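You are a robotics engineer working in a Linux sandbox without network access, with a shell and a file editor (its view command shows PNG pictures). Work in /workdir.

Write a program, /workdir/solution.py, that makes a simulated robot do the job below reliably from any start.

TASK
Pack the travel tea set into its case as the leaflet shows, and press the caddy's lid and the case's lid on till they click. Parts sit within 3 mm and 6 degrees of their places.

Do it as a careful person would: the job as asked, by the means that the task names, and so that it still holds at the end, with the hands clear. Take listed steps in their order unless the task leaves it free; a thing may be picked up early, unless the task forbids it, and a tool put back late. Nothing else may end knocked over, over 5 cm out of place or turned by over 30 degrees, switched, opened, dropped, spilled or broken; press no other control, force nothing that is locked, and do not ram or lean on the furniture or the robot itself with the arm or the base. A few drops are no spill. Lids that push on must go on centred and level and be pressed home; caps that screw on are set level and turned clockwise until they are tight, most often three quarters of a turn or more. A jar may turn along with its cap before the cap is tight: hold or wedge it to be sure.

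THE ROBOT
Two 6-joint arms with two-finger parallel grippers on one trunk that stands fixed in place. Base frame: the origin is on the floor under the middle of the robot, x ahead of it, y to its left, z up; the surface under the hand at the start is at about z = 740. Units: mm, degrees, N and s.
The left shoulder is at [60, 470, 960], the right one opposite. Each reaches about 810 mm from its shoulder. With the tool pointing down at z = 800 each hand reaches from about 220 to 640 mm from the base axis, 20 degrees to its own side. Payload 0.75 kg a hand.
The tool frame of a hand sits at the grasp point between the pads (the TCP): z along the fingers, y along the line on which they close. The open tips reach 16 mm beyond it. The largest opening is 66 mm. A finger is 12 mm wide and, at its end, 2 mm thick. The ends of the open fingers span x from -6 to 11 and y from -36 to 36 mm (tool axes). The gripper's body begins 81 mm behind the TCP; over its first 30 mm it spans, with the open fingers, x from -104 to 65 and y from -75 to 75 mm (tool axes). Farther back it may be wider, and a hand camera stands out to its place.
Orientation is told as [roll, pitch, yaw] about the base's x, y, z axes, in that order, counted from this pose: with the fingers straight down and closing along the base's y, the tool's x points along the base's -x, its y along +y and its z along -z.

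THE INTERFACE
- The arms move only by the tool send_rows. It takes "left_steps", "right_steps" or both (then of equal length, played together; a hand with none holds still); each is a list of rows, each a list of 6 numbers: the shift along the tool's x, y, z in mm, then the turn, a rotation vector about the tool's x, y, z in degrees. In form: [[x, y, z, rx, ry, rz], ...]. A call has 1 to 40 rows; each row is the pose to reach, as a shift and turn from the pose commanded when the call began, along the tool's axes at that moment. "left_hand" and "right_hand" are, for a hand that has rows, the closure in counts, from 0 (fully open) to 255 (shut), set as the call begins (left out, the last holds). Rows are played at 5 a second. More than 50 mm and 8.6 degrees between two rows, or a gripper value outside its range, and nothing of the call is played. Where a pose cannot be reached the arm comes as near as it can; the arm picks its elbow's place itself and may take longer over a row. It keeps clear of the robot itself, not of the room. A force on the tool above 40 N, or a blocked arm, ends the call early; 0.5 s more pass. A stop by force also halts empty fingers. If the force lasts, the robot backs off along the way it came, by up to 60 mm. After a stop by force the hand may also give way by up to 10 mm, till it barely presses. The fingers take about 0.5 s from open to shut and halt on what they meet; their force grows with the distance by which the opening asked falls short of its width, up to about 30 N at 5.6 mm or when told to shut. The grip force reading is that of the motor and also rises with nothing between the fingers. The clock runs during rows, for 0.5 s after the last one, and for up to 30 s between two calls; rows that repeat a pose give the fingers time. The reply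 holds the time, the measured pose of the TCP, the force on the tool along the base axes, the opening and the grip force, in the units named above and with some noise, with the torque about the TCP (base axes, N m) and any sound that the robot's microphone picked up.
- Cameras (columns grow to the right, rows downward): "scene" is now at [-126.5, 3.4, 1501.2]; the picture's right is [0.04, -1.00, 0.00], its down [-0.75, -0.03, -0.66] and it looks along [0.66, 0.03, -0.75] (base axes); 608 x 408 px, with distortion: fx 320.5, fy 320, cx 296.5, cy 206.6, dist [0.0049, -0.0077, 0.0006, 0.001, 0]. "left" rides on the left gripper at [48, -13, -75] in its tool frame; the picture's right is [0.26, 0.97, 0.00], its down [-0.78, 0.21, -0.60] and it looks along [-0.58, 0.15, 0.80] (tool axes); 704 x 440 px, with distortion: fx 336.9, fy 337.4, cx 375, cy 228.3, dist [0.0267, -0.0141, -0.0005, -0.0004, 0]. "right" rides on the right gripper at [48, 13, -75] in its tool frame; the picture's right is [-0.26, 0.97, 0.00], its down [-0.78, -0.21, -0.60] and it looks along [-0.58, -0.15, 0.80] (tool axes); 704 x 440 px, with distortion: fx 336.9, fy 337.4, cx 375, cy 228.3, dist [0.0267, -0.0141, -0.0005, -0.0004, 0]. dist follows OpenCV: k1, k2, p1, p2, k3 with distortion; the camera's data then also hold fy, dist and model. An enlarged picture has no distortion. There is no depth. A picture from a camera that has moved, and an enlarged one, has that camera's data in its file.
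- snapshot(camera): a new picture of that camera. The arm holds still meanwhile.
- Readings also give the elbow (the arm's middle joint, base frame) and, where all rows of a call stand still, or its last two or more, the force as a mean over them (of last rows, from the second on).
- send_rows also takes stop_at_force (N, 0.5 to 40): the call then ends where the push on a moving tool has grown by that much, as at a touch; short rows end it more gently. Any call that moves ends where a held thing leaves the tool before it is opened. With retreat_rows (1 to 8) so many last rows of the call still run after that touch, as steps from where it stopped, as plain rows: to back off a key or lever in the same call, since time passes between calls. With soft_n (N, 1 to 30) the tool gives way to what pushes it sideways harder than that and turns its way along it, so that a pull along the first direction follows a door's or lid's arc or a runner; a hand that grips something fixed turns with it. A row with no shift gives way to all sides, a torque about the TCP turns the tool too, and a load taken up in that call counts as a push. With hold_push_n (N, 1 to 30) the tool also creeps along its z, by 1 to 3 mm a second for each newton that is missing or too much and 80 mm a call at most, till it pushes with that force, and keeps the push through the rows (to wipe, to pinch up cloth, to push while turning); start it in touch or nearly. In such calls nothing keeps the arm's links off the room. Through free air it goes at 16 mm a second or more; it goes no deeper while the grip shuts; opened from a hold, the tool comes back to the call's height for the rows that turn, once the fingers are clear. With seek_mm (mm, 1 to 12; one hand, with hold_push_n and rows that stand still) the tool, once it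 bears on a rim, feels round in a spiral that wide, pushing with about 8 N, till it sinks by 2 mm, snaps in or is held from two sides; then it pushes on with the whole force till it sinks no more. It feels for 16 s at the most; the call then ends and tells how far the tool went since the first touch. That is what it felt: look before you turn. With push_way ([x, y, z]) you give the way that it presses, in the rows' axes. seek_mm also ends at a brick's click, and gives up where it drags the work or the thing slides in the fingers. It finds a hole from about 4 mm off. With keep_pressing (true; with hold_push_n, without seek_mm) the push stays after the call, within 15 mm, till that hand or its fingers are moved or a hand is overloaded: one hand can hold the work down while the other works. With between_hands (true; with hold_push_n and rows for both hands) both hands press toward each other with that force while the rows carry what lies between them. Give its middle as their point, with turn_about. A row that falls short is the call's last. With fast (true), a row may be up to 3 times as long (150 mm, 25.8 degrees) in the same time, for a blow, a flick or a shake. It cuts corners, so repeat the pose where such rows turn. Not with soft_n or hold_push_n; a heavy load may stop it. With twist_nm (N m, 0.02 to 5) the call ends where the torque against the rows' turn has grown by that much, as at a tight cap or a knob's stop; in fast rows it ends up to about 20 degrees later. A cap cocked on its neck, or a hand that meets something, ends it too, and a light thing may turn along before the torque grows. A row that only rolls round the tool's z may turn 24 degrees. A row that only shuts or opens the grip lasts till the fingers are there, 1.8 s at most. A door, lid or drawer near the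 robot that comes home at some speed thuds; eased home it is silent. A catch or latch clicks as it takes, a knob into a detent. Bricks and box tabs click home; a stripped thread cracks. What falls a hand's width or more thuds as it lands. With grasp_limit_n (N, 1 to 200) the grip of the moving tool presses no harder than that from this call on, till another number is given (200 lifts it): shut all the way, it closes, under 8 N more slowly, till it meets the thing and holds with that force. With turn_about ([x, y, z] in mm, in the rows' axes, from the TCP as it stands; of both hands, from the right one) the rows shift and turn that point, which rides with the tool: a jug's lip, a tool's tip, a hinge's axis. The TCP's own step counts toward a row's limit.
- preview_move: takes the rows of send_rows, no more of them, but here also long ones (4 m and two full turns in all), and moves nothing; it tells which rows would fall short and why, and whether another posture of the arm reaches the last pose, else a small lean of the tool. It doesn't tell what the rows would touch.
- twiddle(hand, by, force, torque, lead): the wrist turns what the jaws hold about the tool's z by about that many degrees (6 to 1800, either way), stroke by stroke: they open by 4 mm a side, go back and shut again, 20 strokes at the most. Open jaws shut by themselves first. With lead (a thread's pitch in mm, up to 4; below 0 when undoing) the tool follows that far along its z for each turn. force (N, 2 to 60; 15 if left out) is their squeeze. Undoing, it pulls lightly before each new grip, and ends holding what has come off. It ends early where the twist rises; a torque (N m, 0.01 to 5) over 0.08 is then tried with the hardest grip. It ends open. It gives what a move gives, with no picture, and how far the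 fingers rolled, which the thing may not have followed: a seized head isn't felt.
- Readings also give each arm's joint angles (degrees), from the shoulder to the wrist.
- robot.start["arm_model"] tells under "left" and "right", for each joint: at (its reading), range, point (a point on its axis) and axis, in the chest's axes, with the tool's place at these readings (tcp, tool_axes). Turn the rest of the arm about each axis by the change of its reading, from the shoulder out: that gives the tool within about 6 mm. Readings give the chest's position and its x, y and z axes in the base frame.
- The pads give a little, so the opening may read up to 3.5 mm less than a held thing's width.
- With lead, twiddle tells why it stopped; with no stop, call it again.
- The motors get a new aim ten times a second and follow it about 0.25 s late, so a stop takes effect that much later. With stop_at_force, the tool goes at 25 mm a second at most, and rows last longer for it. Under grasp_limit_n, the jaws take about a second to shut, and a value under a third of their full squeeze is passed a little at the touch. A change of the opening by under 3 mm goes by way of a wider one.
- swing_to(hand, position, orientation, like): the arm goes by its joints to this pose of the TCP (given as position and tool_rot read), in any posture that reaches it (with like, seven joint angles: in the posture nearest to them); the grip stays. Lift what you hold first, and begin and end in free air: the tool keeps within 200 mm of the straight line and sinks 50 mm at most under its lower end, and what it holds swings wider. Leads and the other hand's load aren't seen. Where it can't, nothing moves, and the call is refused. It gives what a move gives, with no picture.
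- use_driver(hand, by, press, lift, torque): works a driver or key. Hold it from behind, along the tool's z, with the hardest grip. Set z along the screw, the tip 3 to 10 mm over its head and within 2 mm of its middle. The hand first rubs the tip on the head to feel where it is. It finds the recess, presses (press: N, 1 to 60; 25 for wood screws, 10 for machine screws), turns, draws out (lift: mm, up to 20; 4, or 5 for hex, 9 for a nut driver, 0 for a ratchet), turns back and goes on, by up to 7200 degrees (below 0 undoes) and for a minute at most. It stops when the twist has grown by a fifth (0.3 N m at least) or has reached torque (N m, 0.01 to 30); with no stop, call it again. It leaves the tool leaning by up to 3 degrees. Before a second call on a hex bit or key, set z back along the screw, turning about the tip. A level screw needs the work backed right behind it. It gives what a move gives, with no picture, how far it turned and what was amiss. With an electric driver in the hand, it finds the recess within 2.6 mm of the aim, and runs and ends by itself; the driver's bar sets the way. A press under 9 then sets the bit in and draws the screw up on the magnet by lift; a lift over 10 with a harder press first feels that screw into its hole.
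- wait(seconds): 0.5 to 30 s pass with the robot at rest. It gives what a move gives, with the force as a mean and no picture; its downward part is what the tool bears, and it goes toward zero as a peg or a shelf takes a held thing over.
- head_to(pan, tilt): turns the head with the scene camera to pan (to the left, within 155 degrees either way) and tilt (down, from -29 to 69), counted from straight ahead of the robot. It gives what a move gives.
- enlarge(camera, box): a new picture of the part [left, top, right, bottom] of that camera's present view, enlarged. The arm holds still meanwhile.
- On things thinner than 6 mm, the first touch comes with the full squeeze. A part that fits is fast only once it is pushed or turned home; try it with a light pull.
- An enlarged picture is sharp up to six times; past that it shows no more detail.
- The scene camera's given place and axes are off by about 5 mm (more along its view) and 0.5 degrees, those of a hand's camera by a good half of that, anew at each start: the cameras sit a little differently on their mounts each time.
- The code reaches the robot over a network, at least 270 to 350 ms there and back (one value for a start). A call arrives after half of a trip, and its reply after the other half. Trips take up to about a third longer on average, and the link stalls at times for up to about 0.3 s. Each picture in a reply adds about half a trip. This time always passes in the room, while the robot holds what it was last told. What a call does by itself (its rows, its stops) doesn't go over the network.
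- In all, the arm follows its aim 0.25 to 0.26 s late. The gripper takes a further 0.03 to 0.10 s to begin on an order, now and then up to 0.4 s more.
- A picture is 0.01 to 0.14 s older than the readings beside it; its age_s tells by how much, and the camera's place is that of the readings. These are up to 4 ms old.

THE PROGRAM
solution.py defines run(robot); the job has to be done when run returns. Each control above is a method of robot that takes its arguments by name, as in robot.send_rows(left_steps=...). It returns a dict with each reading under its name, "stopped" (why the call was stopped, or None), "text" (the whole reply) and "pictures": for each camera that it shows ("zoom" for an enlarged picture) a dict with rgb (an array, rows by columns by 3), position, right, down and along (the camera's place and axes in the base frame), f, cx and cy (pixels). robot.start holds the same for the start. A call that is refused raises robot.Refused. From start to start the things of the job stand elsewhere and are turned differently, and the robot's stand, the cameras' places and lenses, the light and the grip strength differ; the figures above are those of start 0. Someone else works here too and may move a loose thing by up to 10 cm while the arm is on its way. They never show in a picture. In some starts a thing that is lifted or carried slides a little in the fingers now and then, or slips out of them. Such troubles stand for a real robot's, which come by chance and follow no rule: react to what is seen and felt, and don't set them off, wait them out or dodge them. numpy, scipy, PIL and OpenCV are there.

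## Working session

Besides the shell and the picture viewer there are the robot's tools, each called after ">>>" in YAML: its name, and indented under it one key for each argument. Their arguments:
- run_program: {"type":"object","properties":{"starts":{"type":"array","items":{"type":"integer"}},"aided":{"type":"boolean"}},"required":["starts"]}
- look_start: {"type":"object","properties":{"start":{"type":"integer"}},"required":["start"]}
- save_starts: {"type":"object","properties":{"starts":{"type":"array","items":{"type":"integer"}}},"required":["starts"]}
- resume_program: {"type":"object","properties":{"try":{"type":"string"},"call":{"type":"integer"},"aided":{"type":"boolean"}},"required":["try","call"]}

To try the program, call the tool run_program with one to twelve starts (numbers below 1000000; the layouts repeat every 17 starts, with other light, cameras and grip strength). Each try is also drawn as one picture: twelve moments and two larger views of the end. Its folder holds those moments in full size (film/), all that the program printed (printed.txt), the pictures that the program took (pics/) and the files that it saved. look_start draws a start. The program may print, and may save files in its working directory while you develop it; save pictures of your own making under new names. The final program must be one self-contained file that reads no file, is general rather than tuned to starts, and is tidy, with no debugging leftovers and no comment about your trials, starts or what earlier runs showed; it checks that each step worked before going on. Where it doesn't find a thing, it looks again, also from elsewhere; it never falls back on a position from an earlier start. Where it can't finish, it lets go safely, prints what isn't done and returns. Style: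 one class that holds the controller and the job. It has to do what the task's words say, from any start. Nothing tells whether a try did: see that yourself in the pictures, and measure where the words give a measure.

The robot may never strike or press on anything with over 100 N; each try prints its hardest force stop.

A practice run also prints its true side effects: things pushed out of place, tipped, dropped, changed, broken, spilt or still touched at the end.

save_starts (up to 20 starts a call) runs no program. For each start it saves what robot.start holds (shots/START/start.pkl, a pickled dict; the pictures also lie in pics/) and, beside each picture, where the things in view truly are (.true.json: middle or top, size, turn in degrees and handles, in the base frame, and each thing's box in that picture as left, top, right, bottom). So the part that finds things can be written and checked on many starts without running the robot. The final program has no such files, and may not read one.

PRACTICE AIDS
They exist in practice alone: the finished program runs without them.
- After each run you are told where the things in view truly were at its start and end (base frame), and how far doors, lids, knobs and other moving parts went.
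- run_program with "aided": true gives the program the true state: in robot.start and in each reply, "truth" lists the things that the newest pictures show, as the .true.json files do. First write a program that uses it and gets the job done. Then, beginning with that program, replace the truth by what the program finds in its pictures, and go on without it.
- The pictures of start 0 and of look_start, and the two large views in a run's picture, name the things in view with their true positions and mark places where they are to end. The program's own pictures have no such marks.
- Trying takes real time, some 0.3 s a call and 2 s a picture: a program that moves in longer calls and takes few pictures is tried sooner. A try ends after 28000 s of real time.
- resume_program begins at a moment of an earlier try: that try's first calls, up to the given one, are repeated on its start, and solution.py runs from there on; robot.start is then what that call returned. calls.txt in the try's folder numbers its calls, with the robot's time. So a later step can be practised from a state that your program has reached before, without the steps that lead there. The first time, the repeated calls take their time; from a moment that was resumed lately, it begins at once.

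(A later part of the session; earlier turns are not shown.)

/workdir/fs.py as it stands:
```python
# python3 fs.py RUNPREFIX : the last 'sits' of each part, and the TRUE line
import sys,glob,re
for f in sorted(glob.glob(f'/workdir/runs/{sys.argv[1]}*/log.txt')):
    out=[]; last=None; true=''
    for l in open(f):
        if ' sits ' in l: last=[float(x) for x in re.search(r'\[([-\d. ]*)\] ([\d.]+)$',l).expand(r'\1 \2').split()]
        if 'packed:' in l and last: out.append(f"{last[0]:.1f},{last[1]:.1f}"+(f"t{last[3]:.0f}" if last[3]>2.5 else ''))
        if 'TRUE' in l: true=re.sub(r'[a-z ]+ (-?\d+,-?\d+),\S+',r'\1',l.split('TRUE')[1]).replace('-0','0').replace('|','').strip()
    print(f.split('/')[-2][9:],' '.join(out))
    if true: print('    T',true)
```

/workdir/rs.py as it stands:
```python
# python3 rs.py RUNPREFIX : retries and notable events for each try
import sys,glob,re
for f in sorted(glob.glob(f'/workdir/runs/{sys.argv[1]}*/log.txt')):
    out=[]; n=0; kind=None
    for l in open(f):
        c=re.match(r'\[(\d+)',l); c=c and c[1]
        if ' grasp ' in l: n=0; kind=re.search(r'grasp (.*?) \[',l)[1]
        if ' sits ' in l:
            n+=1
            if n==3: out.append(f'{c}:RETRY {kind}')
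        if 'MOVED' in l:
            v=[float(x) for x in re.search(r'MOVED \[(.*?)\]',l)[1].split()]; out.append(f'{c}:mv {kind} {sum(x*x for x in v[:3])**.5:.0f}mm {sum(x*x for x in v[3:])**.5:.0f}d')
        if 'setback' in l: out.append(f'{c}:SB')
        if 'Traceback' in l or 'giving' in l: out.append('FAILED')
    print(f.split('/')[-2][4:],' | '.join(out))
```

>>> run_program:
  starts: [99,203,204,205,206,207,208,209,210,211,212,213]
  aided: true

```text
start 99: the program ran to its end; ended at 1060 s after 597 calls; force stops 0; side effects: none; picture: runs/032_start99/film.png
truly, at the start (base frame, mm): fitted travel case middle [567.0, 12.0, 759.0], turned -167.0 degrees; glass pitcher middle [299.0, -49.0, 767.0], turned -104.0 degrees; travel teapot middle [337.0, -199.0, 763.0], turned -137.0 degrees; china strainer middle [376.0, -343.0, 755.0], turned -124.0 degrees; travel teapot lid middle [291.0, 66.0, 754.0], turned -107.0 degrees; travel cup middle [285.0, 317.0, 755.0], turned 13.0 degrees; travel cup middle [409.0, 172.0, 755.0], turned -73.0 degrees; travel cup middle [544.0, 348.0, 755.0], turned 57.0 degrees; travel cup middle [412.0, 346.0, 755.0], turned 125.0 degrees; travel cup middle [546.0, 450.0, 755.0], turned 110.0 degrees; travel cup middle [452.0, 526.0, 755.0], turned -86.0 degrees; pocket caddy middle [554.0, 163.0, 769.0], turned -25.0 degrees; clay persimmon middle [366.0, 493.0, 755.0], turned -69.0 degrees; bamboo leaf scoop middle [304.0, 229.0, 748.0], turned -32.0 degrees; pocket caddy lid middle [282.0, 440.0, 748.0], turned 70.0 degrees; travel case lid middle [558.0, -183.0, 786.0], turned -173.0 degrees
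truly, at the end (base frame, mm): fitted travel case middle [370.0, 8.0, 759.0], turned -89.0 degrees; travel case lid middle [370.0, 9.0, 817.0], turned -89.0 degrees
[406] setback: the caddy is not where it was.

start 203: the program ran to its end; ended at 1033 s after 578 calls; force stops 0; side effects: none; picture: runs/032_start203/film.png
truly, at the start (base frame, mm): fitted travel case middle [553.0, 14.0, 759.0], turned -100.0 degrees; glass pitcher middle [367.0, -435.0, 767.0], turned 17.0 degrees; travel teapot middle [342.0, -233.0, 763.0], turned -62.0 degrees; china strainer middle [554.0, -174.0, 755.0], turned 74.0 degrees; travel teapot lid middle [319.0, -101.0, 754.0], turned -179.0 degrees; travel cup middle [324.0, 278.0, 755.0], turned 13.0 degrees; travel cup middle [602.0, 212.0, 755.0], turned 22.0 degrees; travel cup middle [367.0, 166.0, 755.0], turned 122.0 degrees; travel cup middle [406.0, -113.0, 755.0], turned 112.0 degrees; travel cup middle [402.0, 379.0, 755.0], turned -144.0 degrees; travel cup middle [509.0, 294.0, 755.0], turned -71.0 degrees; pocket caddy middle [523.0, 206.0, 769.0], turned -89.0 degrees; clay persimmon middle [590.0, 415.0, 755.0], turned -88.0 degrees; bamboo leaf scoop middle [380.0, 27.0, 748.0], turned 34.0 degrees; pocket caddy lid middle [514.0, 378.0, 748.0], turned -41.0 degrees; travel case lid middle [541.0, -383.0, 786.0], turned -178.0 degrees
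truly, at the end (base frame, mm): fitted travel case middle [367.0, 9.0, 759.0], turned -91.0 degrees; travel case lid middle [368.0, 9.0, 817.0], turned -91.0 degrees; red tea bar middle [405.0, 695.0, 752.0], turned -3.0 degrees; blue tea bar middle [482.0, 695.0, 752.0], turned 3.0 degrees
[96] setback: the case slipped out of the fingers.
[302] setback: the cup is not where it was.

start 204: the program ran to its end; ended at 1218 s after 687 calls; force stops 0; side effects: none; picture: runs/032_start204/film.png
truly, at the start (base frame, mm): fitted travel case middle [525.0, -20.0, 759.0], turned -90.0 degrees; glass pitcher middle [370.0, -205.0, 767.0], turned -94.0 degrees; travel teapot middle [378.0, -345.0, 763.0], turned -100.0 degrees; china strainer middle [418.0, -506.0, 755.0], turned -179.0 degrees; travel teapot lid middle [352.0, -73.0, 754.0], turned -162.0 degrees; travel cup middle [652.0, 153.0, 755.0], turned 75.0 degrees; travel cup middle [426.0, 393.0, 755.0], turned -159.0 degrees; travel cup middle [524.0, 281.0, 755.0], turned -41.0 degrees; travel cup middle [372.0, 109.0, 755.0], turned -96.0 degrees; travel cup middle [316.0, 384.0, 755.0], turned -176.0 degrees; travel cup middle [522.0, 387.0, 755.0], turned 65.0 degrees; pocket caddy middle [323.0, 227.0, 769.0], turned -166.0 degrees; clay persimmon middle [375.0, 42.0, 755.0], turned 166.0 degrees; bamboo leaf scoop middle [296.0, -252.0, 748.0], turned -100.0 degrees; pocket caddy lid middle [441.0, 250.0, 748.0], turned -180.0 degrees; travel case lid middle [582.0, -300.0, 786.0], turned 158.0 degrees
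truly, at the end (base frame, mm): fitted travel case middle [362.0, 10.0, 759.0], turned -90.0 degrees; bamboo leaf scoop middle [320.0, 65.0, 779.0], turned -89.0 degrees; travel case lid middle [362.0, 10.0, 816.0], turned -89.0 degrees; red tea bar middle [405.0, 695.0, 752.0], turned -3.0 degrees; blue tea bar middle [482.0, 695.0, 752.0], turned 3.0 degrees
[430] setback: the cup does not sit right.

start 205: the program ran to its end; ended at 1242 s after 653 calls; force stops 0; side effects: none; picture: runs/032_start205/film.png
truly, at the start (base frame, mm): fitted travel case middle [564.0, 94.0, 759.0], turned 97.0 degrees; glass pitcher middle [362.0, -51.0, 767.0], turned -109.0 degrees; travel teapot middle [377.0, -201.0, 763.0], turned -103.0 degrees; china strainer middle [350.0, -326.0, 755.0], turned 16.0 degrees; travel teapot lid middle [396.0, 48.0, 754.0], turned 180.0 degrees; travel cup middle [482.0, 263.0, 755.0], turned -90.0 degrees; travel cup middle [570.0, 329.0, 755.0], turned -120.0 degrees; travel cup middle [619.0, 483.0, 755.0], turned 176.0 degrees; travel cup middle [437.0, 522.0, 755.0], turned -106.0 degrees; travel cup middle [475.0, 392.0, 755.0], turned 26.0 degrees; travel cup middle [532.0, 522.0, 755.0], turned -86.0 degrees; pocket caddy middle [398.0, 285.0, 769.0], turned -114.0 degrees; clay persimmon middle [328.0, 487.0, 755.0], turned -78.0 degrees; bamboo leaf scoop middle [377.0, 170.0, 748.0], turned -35.0 degrees; pocket caddy lid middle [325.0, 276.0, 748.0], turned 90.0 degrees; travel case lid middle [582.0, -197.0, 786.0], turned 45.0 degrees
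truly, at the end (base frame, mm): fitted travel case middle [363.0, 8.0, 759.0], turned 90.0 degrees; travel case lid middle [363.0, 8.0, 816.0], turned 90.0 degrees
[201] setback: the teapot lid slipped out of the fingers.
[323] setback: the cup slipped out of the fingers.

start 206: the program ran to its end; ended at 1152 s after 631 calls; force stops 0; side effects: none; picture: runs/032_start206/film.png
truly, at the start (base frame, mm): fitted travel case middle [517.0, 24.0, 759.0], turned -85.0 degrees; glass pitcher middle [390.0, -161.0, 767.0], turned -84.0 degrees; travel teapot middle [404.0, -280.0, 763.0], turned -93.0 degrees; china strainer middle [398.0, -447.0, 755.0], turned 151.0 degrees; travel teapot lid middle [333.0, 2.0, 754.0], turned -83.0 degrees; travel cup middle [384.0, 502.0, 755.0], turned -138.0 degrees; travel cup middle [389.0, 391.0, 755.0], turned -86.0 degrees; travel cup middle [308.0, 402.0, 755.0], turned 15.0 degrees; travel cup middle [647.0, -55.0, 755.0], turned -1.0 degrees; travel cup middle [544.0, 272.0, 755.0], turned 62.0 degrees; travel cup middle [633.0, 291.0, 755.0], turned -125.0 degrees; pocket caddy middle [323.0, 199.0, 769.0], turned -166.0 degrees; clay persimmon middle [485.0, 475.0, 755.0], turned -173.0 degrees; bamboo leaf scoop middle [320.0, -96.0, 748.0], turned -89.0 degrees; pocket caddy lid middle [403.0, 266.0, 748.0], turned 23.0 degrees; travel case lid middle [589.0, -232.0, 786.0], turned 31.0 degrees
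truly, at the end (base frame, mm): fitted travel case middle [378.0, 12.0, 759.0], turned -89.0 degrees; travel teapot middle [396.0, 74.0, 790.0], turned -34.0 degrees; china strainer middle [396.0, 73.0, 793.0], turned -113.0 degrees; travel teapot lid middle [397.0, 74.0, 816.0], turned -77.0 degrees; bamboo leaf scoop middle [334.0, 67.0, 779.0], turned 91.0 degrees; travel case lid middle [378.0, 12.0, 817.0], turned 91.0 degrees; red tea bar middle [405.0, 745.0, 752.0], turned -3.0 degrees
[140] setback: the teapot is not where it was.

start 207: the program ran to its end; ended at 953 s after 532 calls; force stops 0; side effects: none; picture: runs/032_start207/film.png
truly, at the start (base frame, mm): fitted travel case middle [531.0, -22.0, 759.0], turned -91.0 degrees; glass pitcher middle [494.0, -202.0, 767.0], turned 108.0 degrees; travel teapot middle [397.0, -309.0, 763.0], turned -10.0 degrees; china strainer middle [529.0, -476.0, 755.0], turned -154.0 degrees; travel teapot lid middle [369.0, -106.0, 754.0], turned 60.0 degrees; travel cup middle [490.0, 289.0, 755.0], turned -83.0 degrees; travel cup middle [587.0, 396.0, 755.0], turned -10.0 degrees; travel cup middle [495.0, 186.0, 755.0], turned -158.0 degrees; travel cup middle [362.0, 194.0, 755.0], turned -158.0 degrees; travel cup middle [498.0, 473.0, 755.0], turned -157.0 degrees; travel cup middle [493.0, 392.0, 755.0], turned 95.0 degrees; pocket caddy middle [615.0, 287.0, 769.0], turned 88.0 degrees; clay persimmon middle [598.0, 193.0, 755.0], turned -99.0 degrees; bamboo leaf scoop middle [386.0, 313.0, 748.0], turned -50.0 degrees; pocket caddy lid middle [393.0, 85.0, 748.0], turned 103.0 degrees; travel case lid middle [649.0, -278.0, 786.0], turned -95.0 degrees
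truly, at the end (base frame, mm): fitted travel case middle [366.0, 14.0, 759.0], turned -89.0 degrees; travel teapot middle [384.0, 75.0, 790.0], turned 53.0 degrees; china strainer middle [385.0, 75.0, 793.0], turned -62.0 degrees; travel case lid middle [366.0, 14.0, 817.0], turned -89.0 degrees; red tea bar middle [405.0, 695.0, 752.0], turned -3.0 degrees; blue tea bar middle [482.0, 695.0, 752.0], turned 3.0 degrees

start 208: the program ran to its end; ended at 1094 s after 596 calls; force stops 0; side effects: none; picture: runs/032_start208/film.png
truly, at the start (base frame, mm): fitted travel case middle [511.0, 56.0, 759.0], turned -93.0 degrees; glass pitcher middle [365.0, -103.0, 767.0], turned 14.0 degrees; travel teapot middle [492.0, -362.0, 763.0], turned 55.0 degrees; china strainer middle [341.0, -394.0, 755.0], turned -95.0 degrees; travel teapot lid middle [315.0, 4.0, 754.0], turned 75.0 degrees; travel cup middle [645.0, 35.0, 755.0], turned -42.0 degrees; travel cup middle [576.0, 419.0, 755.0], turned 155.0 degrees; travel cup middle [417.0, 280.0, 755.0], turned 116.0 degrees; travel cup middle [327.0, 334.0, 755.0], turned 161.0 degrees; travel cup middle [528.0, 322.0, 755.0], turned -28.0 degrees; travel cup middle [419.0, 429.0, 755.0], turned 13.0 degrees; pocket caddy middle [502.0, 237.0, 769.0], turned -165.0 degrees; clay persimmon middle [330.0, 413.0, 755.0], turned 98.0 degrees; bamboo leaf scoop middle [324.0, 116.0, 748.0], turned 123.0 degrees; pocket caddy lid middle [525.0, 519.0, 748.0], turned 65.0 degrees; travel case lid middle [574.0, -189.0, 786.0], turned 176.0 degrees
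truly, at the end (base frame, mm): fitted travel case middle [358.0, 8.0, 759.0], turned -90.0 degrees; travel case lid middle [358.0, 8.0, 816.0], turned -90.0 degrees
[274] setback: the cup slipped out of the fingers.

start 209: the program ran to its end; ended at 1249 s after 687 calls; force stops 0; side effects: none; picture: runs/032_start209/film.png
truly, at the start (base frame, mm): fitted travel case middle [500.0, -47.0, 759.0], turned -77.0 degrees; glass pitcher middle [319.0, -221.0, 767.0], turned -51.0 degrees; travel teapot middle [318.0, -390.0, 763.0], turned -109.0 degrees; china strainer middle [401.0, -506.0, 755.0], turned 66.0 degrees; travel teapot lid middle [340.0, -89.0, 754.0], turned -47.0 degrees; travel cup middle [516.0, 128.0, 755.0], turned -105.0 degrees; travel cup middle [530.0, 209.0, 755.0], turned -3.0 degrees; travel cup middle [541.0, 344.0, 755.0], turned -10.0 degrees; travel cup middle [421.0, 168.0, 755.0], turned -55.0 degrees; travel cup middle [354.0, 30.0, 755.0], turned 72.0 degrees; travel cup middle [568.0, 439.0, 755.0], turned -9.0 degrees; pocket caddy middle [275.0, 15.0, 769.0], turned -60.0 degrees; clay persimmon middle [337.0, 401.0, 755.0], turned -152.0 degrees; bamboo leaf scoop middle [301.0, 153.0, 748.0], turned 37.0 degrees; pocket caddy lid middle [360.0, 272.0, 748.0], turned -91.0 degrees; travel case lid middle [569.0, -310.0, 786.0], turned -155.0 degrees
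truly, at the end (base frame, mm): fitted travel case middle [359.0, 12.0, 759.0], turned -89.0 degrees; travel teapot middle [379.0, 73.0, 790.0], turned -89.0 degrees; china strainer middle [379.0, 73.0, 793.0], turned 154.0 degrees; travel teapot lid middle [378.0, 74.0, 816.0], turned -47.0 degrees; travel case lid middle [359.0, 12.0, 817.0], turned -89.0 degrees; red tea bar middle [355.0, 695.0, 752.0], turned -3.0 degrees; blue tea bar middle [432.0, 695.0, 752.0], turned 3.0 degrees; green tea bar middle [510.0, 695.0, 752.0], turned 0.0 degrees
[197] setback: the teapot is not where it was.
[229] setback: the teapot is not where it was.
[259] setback: the teapot is not where it was.

start 210: the program ran to its end; ended at 1078 s after 576 calls; force stops 0; side effects: none; picture: runs/032_start210/film.png
truly, at the start (base frame, mm): fitted travel case middle [525.0, 30.0, 759.0], turned -90.0 degrees; glass pitcher middle [377.0, -173.0, 767.0], turned -104.0 degrees; travel teapot middle [349.0, -301.0, 763.0], turned 18.0 degrees; china strainer middle [409.0, -466.0, 755.0], turned 14.0 degrees; travel teapot lid middle [380.0, -8.0, 754.0], turned 59.0 degrees; travel cup middle [492.0, 195.0, 755.0], turned 103.0 degrees; travel cup middle [586.0, 302.0, 755.0], turned -178.0 degrees; travel cup middle [559.0, 427.0, 755.0], turned -1.0 degrees; travel cup middle [315.0, 222.0, 755.0], turned -12.0 degrees; travel cup middle [388.0, 475.0, 755.0], turned -120.0 degrees; travel cup middle [493.0, 279.0, 755.0], turned 74.0 degrees; pocket caddy middle [408.0, 120.0, 769.0], turned 133.0 degrees; clay persimmon middle [408.0, 319.0, 755.0], turned -82.0 degrees; bamboo leaf scoop middle [335.0, 126.0, 748.0], turned -70.0 degrees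; pocket caddy lid middle [336.0, 345.0, 748.0], turned 54.0 degrees; travel case lid middle [597.0, -243.0, 786.0], turned 44.0 degrees
truly, at the end (base frame, mm): fitted travel case middle [364.0, 13.0, 759.0], turned -89.0 degrees; travel teapot middle [383.0, 75.0, 790.0], turned 59.0 degrees; china strainer middle [384.0, 75.0, 793.0], turned 108.0 degrees; travel case lid middle [364.0, 13.0, 817.0], turned 91.0 degrees; red tea bar middle [405.0, 745.0, 752.0], turned -3.0 degrees

start 211: the program ran to its end; ended at 1152 s after 639 calls; force stops 0; side effects: none; picture: runs/032_start211/film.png
truly, at the start (base frame, mm): fitted travel case middle [554.0, 16.0, 759.0], turned -100.0 degrees; glass pitcher middle [465.0, -224.0, 767.0], turned 165.0 degrees; travel teapot middle [369.0, -337.0, 763.0], turned -172.0 degrees; china strainer middle [391.0, -447.0, 755.0], turned -132.0 degrees; travel teapot lid middle [396.0, -109.0, 754.0], turned 154.0 degrees; travel cup middle [321.0, 99.0, 755.0], turned 18.0 degrees; travel cup middle [550.0, 209.0, 755.0], turned 178.0 degrees; travel cup middle [556.0, 303.0, 755.0], turned -170.0 degrees; travel cup middle [544.0, 465.0, 755.0], turned 25.0 degrees; travel cup middle [405.0, 168.0, 755.0], turned 177.0 degrees; travel cup middle [441.0, 322.0, 755.0], turned 169.0 degrees; pocket caddy middle [300.0, -109.0, 769.0], turned 2.0 degrees; clay persimmon middle [371.0, 445.0, 755.0], turned 113.0 degrees; bamboo leaf scoop middle [344.0, 9.0, 748.0], turned -46.0 degrees; pocket caddy lid middle [628.0, 422.0, 748.0], turned -17.0 degrees; travel case lid middle [616.0, -318.0, 786.0], turned -102.0 degrees
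truly, at the end (base frame, mm): fitted travel case middle [366.0, 12.0, 759.0], turned -90.0 degrees; travel teapot middle [387.0, 73.0, 790.0], turned -109.0 degrees; china strainer middle [387.0, 73.0, 793.0], turned -56.0 degrees; travel teapot lid middle [386.0, 72.0, 816.0], turned 169.0 degrees; travel case lid middle [366.0, 12.0, 817.0], turned -90.0 degrees; red tea bar middle [405.0, 695.0, 752.0], turned -3.0 degrees; blue tea bar middle [482.0, 695.0, 752.0], turned 3.0 degrees
[200] setback: the teapot is not where it was.

start 212: the program ran to its end; ended at 1048 s after 586 calls; force stops 0; side effects: none; picture: runs/032_start212/film.png
truly, at the start (base frame, mm): fitted travel case middle [459.0, 83.0, 759.0], turned 87.0 degrees; glass pitcher middle [372.0, -157.0, 767.0], turned 40.0 degrees; travel teapot middle [430.0, -357.0, 763.0], turned -104.0 degrees; china strainer middle [303.0, -277.0, 755.0], turned 105.0 degrees; travel teapot lid middle [275.0, 62.0, 754.0], turned 168.0 degrees; travel cup middle [591.0, 487.0, 755.0], turned -14.0 degrees; travel cup middle [375.0, 560.0, 755.0], turned 22.0 degrees; travel cup middle [508.0, 248.0, 755.0], turned 9.0 degrees; travel cup middle [281.0, -30.0, 755.0], turned 85.0 degrees; travel cup middle [472.0, 338.0, 755.0], turned 26.0 degrees; travel cup middle [300.0, 365.0, 755.0], turned 97.0 degrees; pocket caddy middle [378.0, 409.0, 769.0], turned 94.0 degrees; clay persimmon middle [385.0, 303.0, 755.0], turned -46.0 degrees; bamboo leaf scoop middle [353.0, 237.0, 748.0], turned 168.0 degrees; pocket caddy lid middle [551.0, 574.0, 748.0], turned -68.0 degrees; travel case lid middle [585.0, -195.0, 786.0], turned -12.0 degrees
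truly, at the end (base frame, mm): fitted travel case middle [367.0, 30.0, 759.0], turned 90.0 degrees; travel case lid middle [367.0, 30.0, 817.0], turned 90.0 degrees
[254] setback: the cup slipped out of the fingers.
[384] setback: the cup slipped out of the fingers.

start 213: the program ran to its end; ended at 1114 s after 619 calls; force stops 0; side effects: none; picture: runs/032_start213/film.png
truly, at the start (base frame, mm): fitted travel case middle [500.0, -68.0, 759.0], turned -92.0 degrees; glass pitcher middle [365.0, -192.0, 767.0], turned -11.0 degrees; travel teapot middle [358.0, -308.0, 763.0], turned -110.0 degrees; china strainer middle [393.0, -465.0, 755.0], turned 145.0 degrees; travel teapot lid middle [367.0, -48.0, 754.0], turned 158.0 degrees; travel cup middle [439.0, 137.0, 755.0], turned 166.0 degrees; travel cup middle [587.0, 182.0, 755.0], turned 123.0 degrees; travel cup middle [588.0, 345.0, 755.0], turned 68.0 degrees; travel cup middle [672.0, -87.0, 755.0], turned -2.0 degrees; travel cup middle [558.0, 472.0, 755.0], turned 143.0 degrees; travel cup middle [468.0, 357.0, 755.0], turned -178.0 degrees; pocket caddy middle [392.0, 253.0, 769.0], turned 56.0 degrees; clay persimmon middle [314.0, 259.0, 755.0], turned -137.0 degrees; bamboo leaf scoop middle [489.0, 231.0, 748.0], turned 9.0 degrees; pocket caddy lid middle [354.0, 130.0, 748.0], turned -2.0 degrees; travel case lid middle [605.0, -370.0, 786.0], turned 20.0 degrees
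truly, at the end (base frame, mm): fitted travel case middle [362.0, 12.0, 759.0], turned -90.0 degrees; glass pitcher middle [383.0, 73.0, 775.0], turned 55.0 degrees; travel teapot middle [382.0, 73.0, 790.0], turned -59.0 degrees; china strainer middle [381.0, 73.0, 793.0], turned -128.0 degrees; travel case lid middle [362.0, 12.0, 816.0], turned 90.0 degrees; red tea bar middle [405.0, 695.0, 752.0], turned -3.0 degrees; blue tea bar middle [482.0, 695.0, 752.0], turned 3.0 degrees
```

```bash
cd /workdir; python3 rs.py 032 | cut -c1-220; python3 fs.py 032 | cut -c1-260; python3 slips.py 032 | cut -c1-200
```

```text
start203 96:SB | 302:SB | 322:mv cup 5mm 5d
start204 56:mv cup 2mm 2d | 236:mv cup 2mm 3d | 305:mv cup 2mm 1d | 396:RETRY cup | 430:RETRY cup | 430:SB | 519:mv caddy 3mm 4d | 533:RETRY caddy
start205 201:SB | 323:SB
start206 140:SB | 142:mv teapot 8mm 9d | 600:mv case lid 5mm 0d
start207 
start208 274:SB | 402:mv cup 3mm 5d
start209 132:mv cup 3mm 1d | 197:SB | 229:SB | 259:SB
start210 304:mv cup 8mm 0d
start211 200:SB | 497:RETRY caddy
start212 254:SB | 384:SB
start213 253:mv teapot lid 0mm 0d
start99 406:SB
203 -0.4,0.4 0.3,0.5 -1.3,0.4 -0.2,0.5 0.8,-0.6 0.3,-0.1 1.2,-0.9 -0.4,-1.4 0.0,-0.5 -0.1,-1.8 -1.0,0.3 -0.3,-0.2 0.0,-0.6 0.6,-0.9 -0.0,0.1
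    T 0,0 0,-1 0,-2 1,0 0,0 1,0 1,1 0,1 1,-1 0,0 0,-1 2,1 1,0 0,-1
204 -0.9,-0.1 0.1,-0.8 0.3,1.0 0.7,0.1 -0.4,1.1 -0.5,1.2 -0.9,0.6 -0.9,0.8 -0.9,1.4 -0.5,1.7 -1.4,0.1 1.2,-0.2 0.3,-0.3 0.3,-0.7t3 0.3,0.5
    T 0,0 -1,0 0,0 1,0 -2,-2 -2,-2 -1,-1 -2,-1 -2,-2 -2,-1 1,0 1,0 1,0 0,1
205 1.5,0.2 0.1,0.1 -0.3,-0.0 0.2,-0.5 0.9,-0.8 0.2,-0.4 0.8,-0.9 0.4,-1.3 0.7,-0.6 -0.4,-0.6 -0.3,-0.1 0.3,-0.7 0.3,-0.0 0.5,-0.7 -0.4,0.1
    T 1,0 1,0 1,2 -1,0 -1,0 -1,0 -1,0 0,0 -1,1 0,1 0,0 1,0 0,1
206 0.2,1.5 -0.6,0.2 -0.8,0.1 -0.1,0.8 -0.1,-0.8 -0.4,-0.6 -0.6,0.5 0.1,0.5 -0.4,-0.3 0.6,0.6 -1.3,0.4 0.0,-0.1 -0.4,-0.2 0.5,-0.3 -0.4,-0.2
    T 0,0 -1,-1 0,-1 -1,0 -1,1 0,1 0,0 1,0 1,0 -1,0 -1,0 0,1 0,-1 -1,0
207 -1.1,0.5 -0.6,-0.7 -0.1,-0.2 0.3,0.5 -0.6,-0.1 -0.5,0.4 -0.4,0.6 0.3,-0.2 -0.5,0.7 -0.4,0.1 -1.3,0.5 -0.5,-0.1 -0.3,0.2 0.4,-0.6 0.1,0.4
    T 1,-1 0,-1 0,0 0,0 0,0 -1,0 0,0 1,0 0,0 0,1 0,0 1,1 0,-1 1,0
208 -0.4,0.6 -0.3,-0.6 -0.8,-1.7 0.3,0.2 -0.2,-0.5 -0.5,0.4 0.4,0.0 -0.1,0.2 0.9,-0.7 -0.7,0.6 -0.3,-0.7 0.0,-0.3 0.6,-0.9 -0.5,0.4 -0.9,-0.8
    T 1,0 0,0 0,0 0,0 -1,-1 -1,-1 1,1 0,1 -1,0 1,2 -1,0 -1,0 0,1 -1,0
209 0.1,1.1 -0.1,0.2 0.0,0.4 -0.1,1.2 -0.1,1.0 -0.7,0.6 0.1,0.2 -0.8,0.9 0.8,-0.2 -1.3,0.6 -1.1,-0.4 -0.4,-0.8 0.3,-0.6 0.2,1.1 -0.5,-0.1
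    T -1,1 0,1 0,1 -1,0 0,-2 0,-1 0,-1 1,0 2,1 1,1 0,-1 -2,1 0,1 0,-1
210 -0.5,0.7 -0.2,0.8 -0.1,0.2 0.3,0.7 0.8,-0.1 -0.3,0.5 -0.1,0.2 -0.1,1.2 -0.4,0.2 0.4,1.2 -0.6,-0.7 0.7,-0.6 0.7,-0.3 0.4,0.3 -0.2,-0.0
    T -1,0 -1,0 -1,1 -1,1 -1,0 -2,0 -1,0 0,1 -2,1 0,1 -1,0 -1,1 0,1 -1,0
211 -0.5,0.3 -0.1,0.1 -0.2,-0.8 0.6,-0.3 0.6,0.0 0.6,-0.2 0.0,-0.0 -0.1,0.4 -0.0,-0.7 -0.4,0.8 -1.1,-0.6 0.4,0.1 0.1,-0.5 -0.2,0.2 0.6,0.4
    T 0,0 0,0 0,0 1,0 -1,1 -1,0 1,1 -2,0 0,1 -1,1 0,1 -1,-1 1,0 1,1
212 1.8,0.4 0.3,0.6 0.4,0.4 0.6,-0.8 0.1,-1.0 -1.1,-0.8 -0.2,0.4 -0.6,-0.6 0.1,-0.1 0.1,-0.0 0.1,-0.2 -0.1,-1.2 -0.1,-0.1 -0.1,0.0 -0.9,-0.1
    T 1,-2 1,0 0,0 0,0 0,0 0,0 -1,0 -1,0 0,0 -1,0 0,0 0,0 0,0 0,0
213 -1.1,0.1 -0.6,-0.4 -1.7,-0.1 0.0,0.0 0.7,-0.1 0.0,0.2 -0.2,-2.1 -0.5,0.6 -0.3,-1.1 -0.8,1.3 -1.1,0.8 -0.5,0.6 0.8,-0.2 -0.1,-0.5 0.1,0.1
    T 0,0 0,0 0,-2 1,0 2,0 0,-1 2,-1 2,-1 -2,-2 -1,-2 0,-1 1,-1 0,1 0,-1
99 -0.7,0.6 -0.2,0.8 -0.0,1.1 -0.0,-0.6 0.4,-0.4 -1.4,-0.4 0.7,-0.3 -0.4,-0.5 0.8,-0.3 0.1,-1.1 -0.8,-0.6 0.0,-0.1 1.1,-0.4 0.5,-0.8 0.2,0.5
    T -1,0 -1,0 0,0 1,-1 1,1 1,0 1,1 0,1 1,0 0,0 1,1 0,1 0,0
032_start20 96 case pick#4 calls+1 t+6.1 moved [-173.   -4.    7.] from [540. -58. 786.] row 26 / 26  -> [422.  10. 759.] tilt 0
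032_start20 201 teapot lid pick#8 calls+3 t+6.0 moved [   0. -101.   66.] from [564. 415. 774.] row 13 / 40  -> [531. 406. 754.] tilt 0
032_start20 323 cup pick#12 calls+3 t+5.2 moved [ 11. -46.  65.] from [441. 521. 777.] row 9  / 40  -> [429. 527. 755.] tilt 0
032_start20 274 cup pick#10 calls+3 t+7.1 moved [-109.   29.   76.] from [634.  25. 777.] row 18 / 35  -> [552.  43. 755.] tilt 0
032_start21 254 cup pick#9 calls+1 t+2.7 moved [-1. -0. 25.] from [ 402. -248.  779.] row 5  / 5  -> [ 402. -252.  755.] tilt 0
032_start21 384 cup pick#14 calls+3 t+6.5 moved [  74. -114.   66.] from [379. 563. 778.] row 16 / 40  -> [537. 444. 755.] tilt 0
```

```bash
cd /workdir && cat devwrap.py && cat fs.py rs.py lg.sh
```

```text
# ---- development wrapper
import pickle, traceback, builtins
_print=builtins.print
NAMES={'fitted travel case':'case','glass pitcher':'pitcher','travel teapot':'teapot','china strainer':'strainer','travel teapot lid':'teapot lid','travel cup':'cup','pocket caddy':'caddy','clay persimmon':'persimmon','bamboo leaf scoop':'scoop','pocket caddy lid':'caddy lid','travel case lid':'case lid'}
np.set_printoptions(suppress=True,linewidth=200,precision=1)
class Proxy:
    def __init__(s,robot): s.r=robot; s.start=robot.start; s.Refused=robot.Refused; s.n=0; s.t=0; s.truth=robot.start.get('truth',[]); s.owner=None; s.calls=[]
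    def __getattr__(s,name):
        def f(**k):
            s.n+=1; r=getattr(s.r,name)(**k); s.t=r.get('time',s.t); s.last=r
            s.calls.append((s.n,name,k,{a:b for a,b in r.items() if a not in('pictures',)},[(a.commanded,a.load and a.load.kind,0) for a in s.owner.arms]))
            if r.get('pictures'): s.truth=r.get('truth',[])
            if r.get('heard'): s.owner.report('  HEARD',r['heard'])
            for a in r:
                if 'reach' in a: s.owner.report('  SHORT',r[a])
            if r.get('stopped'): s.owner.report('  STOPPED',r['stopped'])
            return r
        return f
class Dev(Packer):
    def __init__(s,robot):
        p=Proxy(robot); p.owner=s; s.f=open('log.txt','w'); s.log=[]; s.notes=[]; super().__init__(p)
    def report(s,*a):
        if s.robot.t: _print(f'[{s.robot.n} {s.robot.t:.0f}s]',*a,file=s.f,flush=True)
        if not a[0].startswith((' ','packed')): _print(f'[{s.robot.n}]',str(' '.join(map(str,a)))[:70])
    def say(s,*a):
        t=' '.join(a)
        s.report('packed: '+t[11:].split(':')[0] if t.startswith('Packed') else t.replace('Setback','setback').replace('Giving','giving'))
        if t.startswith('Giving'): traceback.print_exc(file=s.f)
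    def sits(s,part,step,above=0.):
        s.report('  sits',part.kind,gap(s.seat(step),part.pose)[:3],round(tilt_of(part.pose),1)); return super().sits(part,step,above)
    def lower(s,arm,tool,heights,speed,**k):
        lag=super().lower(arm,tool,heights,speed,**k); h=arm.tool.place[2]-tool[2,3]-lag; s.report('  lower',round(h,1),gap(shifted(tool,Z*h),arm.tool.pose)); return lag
    def press(s,arm,tool,force):
        super().press(arm,tool,force); s.report('  press',force,gap(tool,arm.tool.pose),s.robot.last[arm.side+'_wrist_force'])
    def match(s,picture,camera,frame,shape,least=0.,**k):
        fits=[]; exp=frame.seen_from(camera)[0]
        def fit(*a): fits.append(Picture.fit(picture,*a)); return fits[-1]
        picture.fit=fit
        try: return super().match(picture,camera,frame,shape,least,**k)
        finally:
            del picture.fit; s.last_fit=fits[0]
            if len(fits)>1 and fits[1] and fits[1].score>max(fits[0].score if fits[0] else 0,least)+.09:
                s.last_fit=fits[1]; s.report('  MOVED',gap(exp,fits[1].frame),fits[0] and round(fits[0].score,2),round(fits[1].score,2))
    def err(s,thing):
        mid=apply(thing.pose,Z*thing.shape.height/2); c=[t for t in s.robot.truth if NAMES.get(t['name'])==thing.kind]
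        if not c: return ''
        t=min(c,key=lambda t:norm(mid-t['centre'])); return f"{mid-t['centre']} t{tilt_of(thing.pose):.0f}/{t['tilt']}".replace('  ',' ')
    def measure(s,picture,camera,thing,*a,**k):
        before=thing.pose; cam=camera.pose; ok=super().measure(picture,camera,thing,*a,**k); f=s.last_fit
        s.log.append(dict(n=s.robot.n,kind=thing.kind,before=before,cam=cam,fit=f and f.frame,score=f and f.score,screens=[(t.kind,t.pose) for t in s.things if t is not thing and not t.lost]))
        s.notes.append(f"{thing.kind} {f.score:.2f}/{f.seen} {s.err(thing)}" if f else f'{thing.kind} none'); return ok
    def flush(s,tag): s.report('   ',tag,' | '.join(s.notes)); s.notes=[]
    def inspect(s,arm,*a,**k):
        try: return super().inspect(arm,*a,**k)
        finally: s.flush('see')
    def identify(s,view,camera):
        super().identify(view,camera); n=len(s.notes); s.notes=s.notes[:2]; s.flush(f'identify {n} lost {[t.kind for t in s.things if t.lost]}')
    def grasp(s,part,plan):
        if plan: s.report('  grasp',part.kind,part.place[:2].round(),plan.arm.side,'lean',plan.lean,'cost',round(plan.cost))
        super().grasp(part,plan); s.report('   width',plan.arm.opening)
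    skip=-1
    def persist(s,action,*a,**k):
        i=LEAFLET.index(a[0]) if a else -1
        if i<s.skip and action!=s.clear_hands: return
        if action==s.pack:
            for t in s.things: t.shape=None
            s.dump(i)
            for t in s.things: t.shape=SHAPES[t.kind]
        return super().persist(action,*a,**k)
    def dump(s,i):
        class P(pickle.Pickler):
            def persistent_id(p,o): return o.__name__ if isinstance(o,type) and globals().get(o.__name__) is o and o.__name__ in('Belief','Frame','Thing','Arm','Grip') else None
        with open(f'state_{i}_{s.robot.n}.pkl','wb') as f: P(f,protocol=2).dump((i,s.robot.n,{k:v for k,v in s.__dict__.items() if k not in('robot','f','log','notes','last_fit')}))
    def restore(s,blob):
        import io,base64,zlib
        class U(pickle.Unpickler):
            def persistent_load(u,n): return globals()[n]
        s.skip,s.robot.n,d=U(io.BytesIO(zlib.decompress(base64.b64decode(blob)))).load(); k=s.skip; s.__dict__.update(d); s.skip=k
        for t in s.things: t.shape=SHAPES[t.kind]
    def pack(s,step):
        if step.kind=='case lid' and s.robot.truth and not hasattr(s,'told'):
            s.told=1; out=[]
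            for a in s.arms: s.park(a)
            s.robot.snapshot(camera='scene'); c=[t for t in s.robot.truth if NAMES.get(t['name'])=='case'][0]; B=inverse(upright(*c['centre'][:2],740,c['yaw']))
            for t in s.robot.truth:
                k=NAMES.get(t['name'])
                if k and 'case' not in k:
                    p=apply(B,t['centre'])-Z*SHAPES[k].height/2; off=min((p-[*PLACES[x.place],x.foot] for x in LEAFLET if x.kind==k),key=norm); out.append(f"{k} {off[0]:.0f},{off[1]:.0f},{off[2]:.0f}"+(f" TILT{t['tilt']}" if t['tilt']>2 else ''))
            s.report('  TRUE',' | '.join(out))
        super().pack(step)
def run(robot):
    if 'STATE' in globals(): robot.start.setdefault('pictures',{}); robot.start['pictures']={**{k:START_PIC for k in('left','right')},**robot.start['pictures']}
    d=Dev(robot); globals()['print']=d.say
    if 'STATE' in globals(): d.restore(STATE)
    try: d.run()
    except Exception: traceback.print_exc(file=d.f); raise
    finally: d.report('  end'); pickle.dump(d.log,open('log.pkl','wb')); pickle.dump(d.robot.calls,open('calls.pkl','wb'))
START_PIC=dict(rgb=np.zeros((8,8,3),np.uint8),f=1,cx=0,cy=0,right=X,down=Y,along=Z,position=Z)
# python3 fs.py RUNPREFIX : the last 'sits' of each part, and the TRUE line
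import sys,glob,re
for f in sorted(glob.glob(f'/workdir/runs/{sys.argv[1]}*/log.txt')):
    out=[]; last=None; true=''
    for l in open(f):
        if ' sits ' in l: last=[float(x) for x in re.search(r'\[([-\d. ]*)\] ([\d.]+)$',l).expand(r'\1 \2').split()]
        if 'packed:' in l and last: out.append(f"{last[0]:.1f},{last[1]:.1f}"+(f"t{last[3]:.0f}" if last[3]>2.5 else ''))
        if 'TRUE' in l: true=re.sub(r'[a-z ]+ (-?\d+,-?\d+),\S+',r'\1',l.split('TRUE')[1]).replace('-0','0').replace('|','').strip()
    print(f.split('/')[-2][9:],' '.join(out))
    if true: print('    T',true)
# python3 rs.py RUNPREFIX : retries and notable events for each try
import sys,glob,re
for f in sorted(glob.glob(f'/workdir/runs/{sys.argv[1]}*/log.txt')):
    out=[]; n=0; kind=None
    for l in open(f):
        c=re.match(r'\[(\d+)',l); c=c and c[1]
        if ' grasp ' in l: n=0; kind=re.search(r'grasp (.*?) \[',l)[1]
        if ' sits ' in l:
            n+=1
            if n==3: out.append(f'{c}:RETRY {kind}')
        if 'MOVED' in l:
            v=[float(x) for x in re.search(r'MOVED \[(.*?)\]',l)[1].split()]; out.append(f'{c}:mv {kind} {sum(x*x for x in v[:3])**.5:.0f}mm {sum(x*x for x in v[3:])**.5:.0f}d')
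        if 'setback' in l: out.append(f'{c}:SB')
        if 'Traceback' in l or 'giving' in l: out.append('FAILED')
    print(f.split('/')[-2][4:],' | '.join(out))
awk -v a=$2 -v b=$3 '{n=substr($1,2)+0; if(n>=a&&n<=b)print}' /workdir/runs/$1/log.txt | cut -c1-${4:-170}
```

```bash
cd /workdir && bash lg.sh 032_start209 186 290 200; echo; bash lg.sh 032_start211 190 225 200; echo;  bash lg.sh 032_start206 128 165 200
```

```text
[191 357s]    width 8.2
[193 359s]     see teapot 0.37/100 [ 2.7 -1.6 -0.2] t1/1
[195 368s]     see pitcher 0.53/37 [ 6.6 -1.8 0.2] t1/0 | case 0.73/66 [ 5.7 -1.7 -0.1] t0/0 | teapot 0.44/102 [ 5.7 -2. -0.3] t0/0
[197 371s]     see case 0.59/52 [ 5.5 -2.1 -0.1] t0/0 | pitcher 0.28/57 [ 6.3 -2.1 0.3] t1/0 | teapot 0.21/96 [6.1 5.7 5.7] t0/14
[197 371s] setback: the teapot is not where it was.
[199 380s]     see teapot 0.21/101 [11.9 -0.4 6.6] t0/16
[202 386s]   lower 10.0 [ 1.3  0.6  1.2  0.  -0.1 -0.2]
[203 388s]   lower -0.5 [ 2.8  1.9  3.3  0.3 -0.7  0.1]
[207 392s]     see teapot 0.57/209 [ 3.5 -0.7 -0. ] t0/0
[216 397s]     identify 15 lost [] case 0.83/372 [ 5.9 -1.7 0.1] t0/0 | teapot lid 0.85/96 [ 4.6 -2.  0.2] t0/0
[216 397s]   grasp teapot [ 318. -395.] right lean 10 cost 22
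[218 410s]     see teapot 0.58/208 [ 3.3 -1.1 -0.1] t0/0
[220 413s]     see teapot 0.57/188 [ 3.1 -1.4 -0. ] t0/0
[227 425s]    width 6.9
[229 427s]     see teapot 0.21/96 [ 6.6 -2.8 6.3] t0/10
[229 427s] setback: the teapot is not where it was.
[231 430s]     see teapot 0.26/97 [ 6.6 -2.9 5.7] t1/10
[234 435s]   lower 10.0 [ 1.4  0.4  0.1  0.1 -0.3  0.2]
[235 437s]   lower -0.5 [ 1.6  0.9  1.5  0.1 -0.4  0.2]
[239 442s]     see teapot 0.57/202 [ 3.8 -2.1 -0. ] t0/0
[248 447s]     identify 15 lost [] case 0.83/372 [ 5.8 -2.  0.2] t0/0 | teapot lid 0.85/96 [ 4.8 -2.4 0.2] t0/0
[248 447s]   grasp teapot [ 318. -395.] right lean 10 cost 28
[250 460s]     see teapot 0.59/204 [ 4. -2.2 -0. ] t0/0
[252 463s]     see teapot 0.53/186 [ 3.9 -2.3 -0.1] t0/0
[257 472s]    width 7.6
[259 474s]     see teapot 0.22/106 [ 4.9 -5.6 4.6] t0/9
[259 474s] setback: the teapot is not where it was.
[261 477s]     see teapot 0.25/108 [ 5.7 -5.4 4.3] t0/10
[264 483s]   lower 10.0 [ 0.5  0.7  0.7  0.  -0.1 -0.2]
[265 484s]   lower -0.5 [ 2.7  2.   3.   0.3 -0.5  0.2]
[269 490s]     see teapot 0.60/203 [ 4.1 -2.2 -0.1] t0/0
[278 494s]     identify 15 lost [] case 0.83/372 [ 5.8 -2.4 0.4] t0/0 | teapot lid 0.85/96 [ 4.9 -2.9 0.2] t0/0
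[278 494s]   grasp teapot [ 317. -391.] right lean 10 cost 21
[280 509s]     see teapot 0.59/206 [ 3.9 -2.2 -0.2] t0/0
[282 512s]     see teapot 0.55/187 [ 3.8 -2.1 -0.1] t0/0
[290 525s]    width 7.5

[190 344s]     see teapot 0.56/210 [-1.8 -1.8 -0.1] t0/0
[192 347s]     see teapot 0.54/191 [-2.2 -1.6 -0.1] t0/0
[195 353s]    width 7.8
[197 355s]     see teapot 0.41/119 [-2.6 -1.7 -0.1] t1/1
[200 366s]     see pitcher 0.34/36 [ 0.6 -1.  1.1] t1/0 | case 0.59/116 [-0.3 -1.1 0.8] t0/0 | teapot 0.16/124 [ 1.1 10.1 7.2] t0/20
[200 366s] setback: the teapot is not where it was.
[203 377s]     see teapot 0.16/123 [10.1 0.8 7. ] t1/20
[208 386s]   lower 10.0 [ 1.7  1.3  3.2  0.3 -0.2  0.3]
[209 388s]   lower -0.5 [ 2.8  2.4  5.2  0.3 -0.9 -0.1]
[213 392s]     see teapot 0.55/215 [-0.6 0. -0.1] t0/0
[222 397s]     identify 15 lost [] case 0.82/372 [-0.6 -0.4 0.7] t0/0 | teapot lid 0.82/96 [-0.3 -1.7 0. ] t0/0
[222 397s]   grasp teapot [ 361. -343.] right lean 10 cost 23
[224 410s]     see teapot 0.56/209 [-1.1 -0.2 -0.1] t0/0

[128 249s]     see case 0.64/65 [-5.7 5.9 0.1] t0/0 | pitcher 0.51/54 [-5.9 7. -0.9] t0/1 | teapot 0.45/91 [-7.2 2.7 3.1] t2/3
[128 249s]   sits teapot [ 0.6  1.2 34.8] 1.9
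[130 251s]     see case 0.64/67 [-5.8 5.8 0.1] t0/0 | pitcher 0.54/56 [-5.7 6.3 0.2] t1/0 | teapot 0.47/91 [-7.8 2.3 3.1] t1/3
[139 267s]   lower 1.0 [ 0.4  1.8 10.1  0.5 -0.3 -0.3]
[140 267s]     see case 0.04/53 [-12.8 -3.3  0.2] t0/0 | pitcher 0.21/46 [-11.7 -3.7 -0.8] t1/1 | teapot 0.27/94 [-10.3 -0.3 -8.7] t1/21
[140 267s] setback: the teapot is not where it was.
[142 275s]   MOVED [ 2.   3.2  6.8 -7.3  5.3  1.6] 0.33 0.49
[142 275s]     see teapot 0.49/96 [-4.6 5.9 2.1] t9/7
[145 280s]   lower 10.0 [-0.5 -0.3 -0.8  0.1 -0.1  0.1]
[146 282s]   lower -0.5 [ 0.9  1.1  2.6  0.4 -0.3  0.2]
[150 287s]     see teapot 0.60/190 [-4.9 5. -0.1] t0/0
[159 292s]     identify 15 lost [] case 0.82/372 [-5.9 4.6 0.1] t0/0 | strainer 0.81/150 [-2.6 4.9 0.1] t0/0
[159 292s]   grasp teapot [ 401. -275.] right lean 10 cost 26
[161 305s]     see teapot 0.58/208 [-4.5 5.3 -0.1] t0/0
[163 308s]     see teapot 0.57/188 [-4.3 5.3 -0. ] t0/0
```

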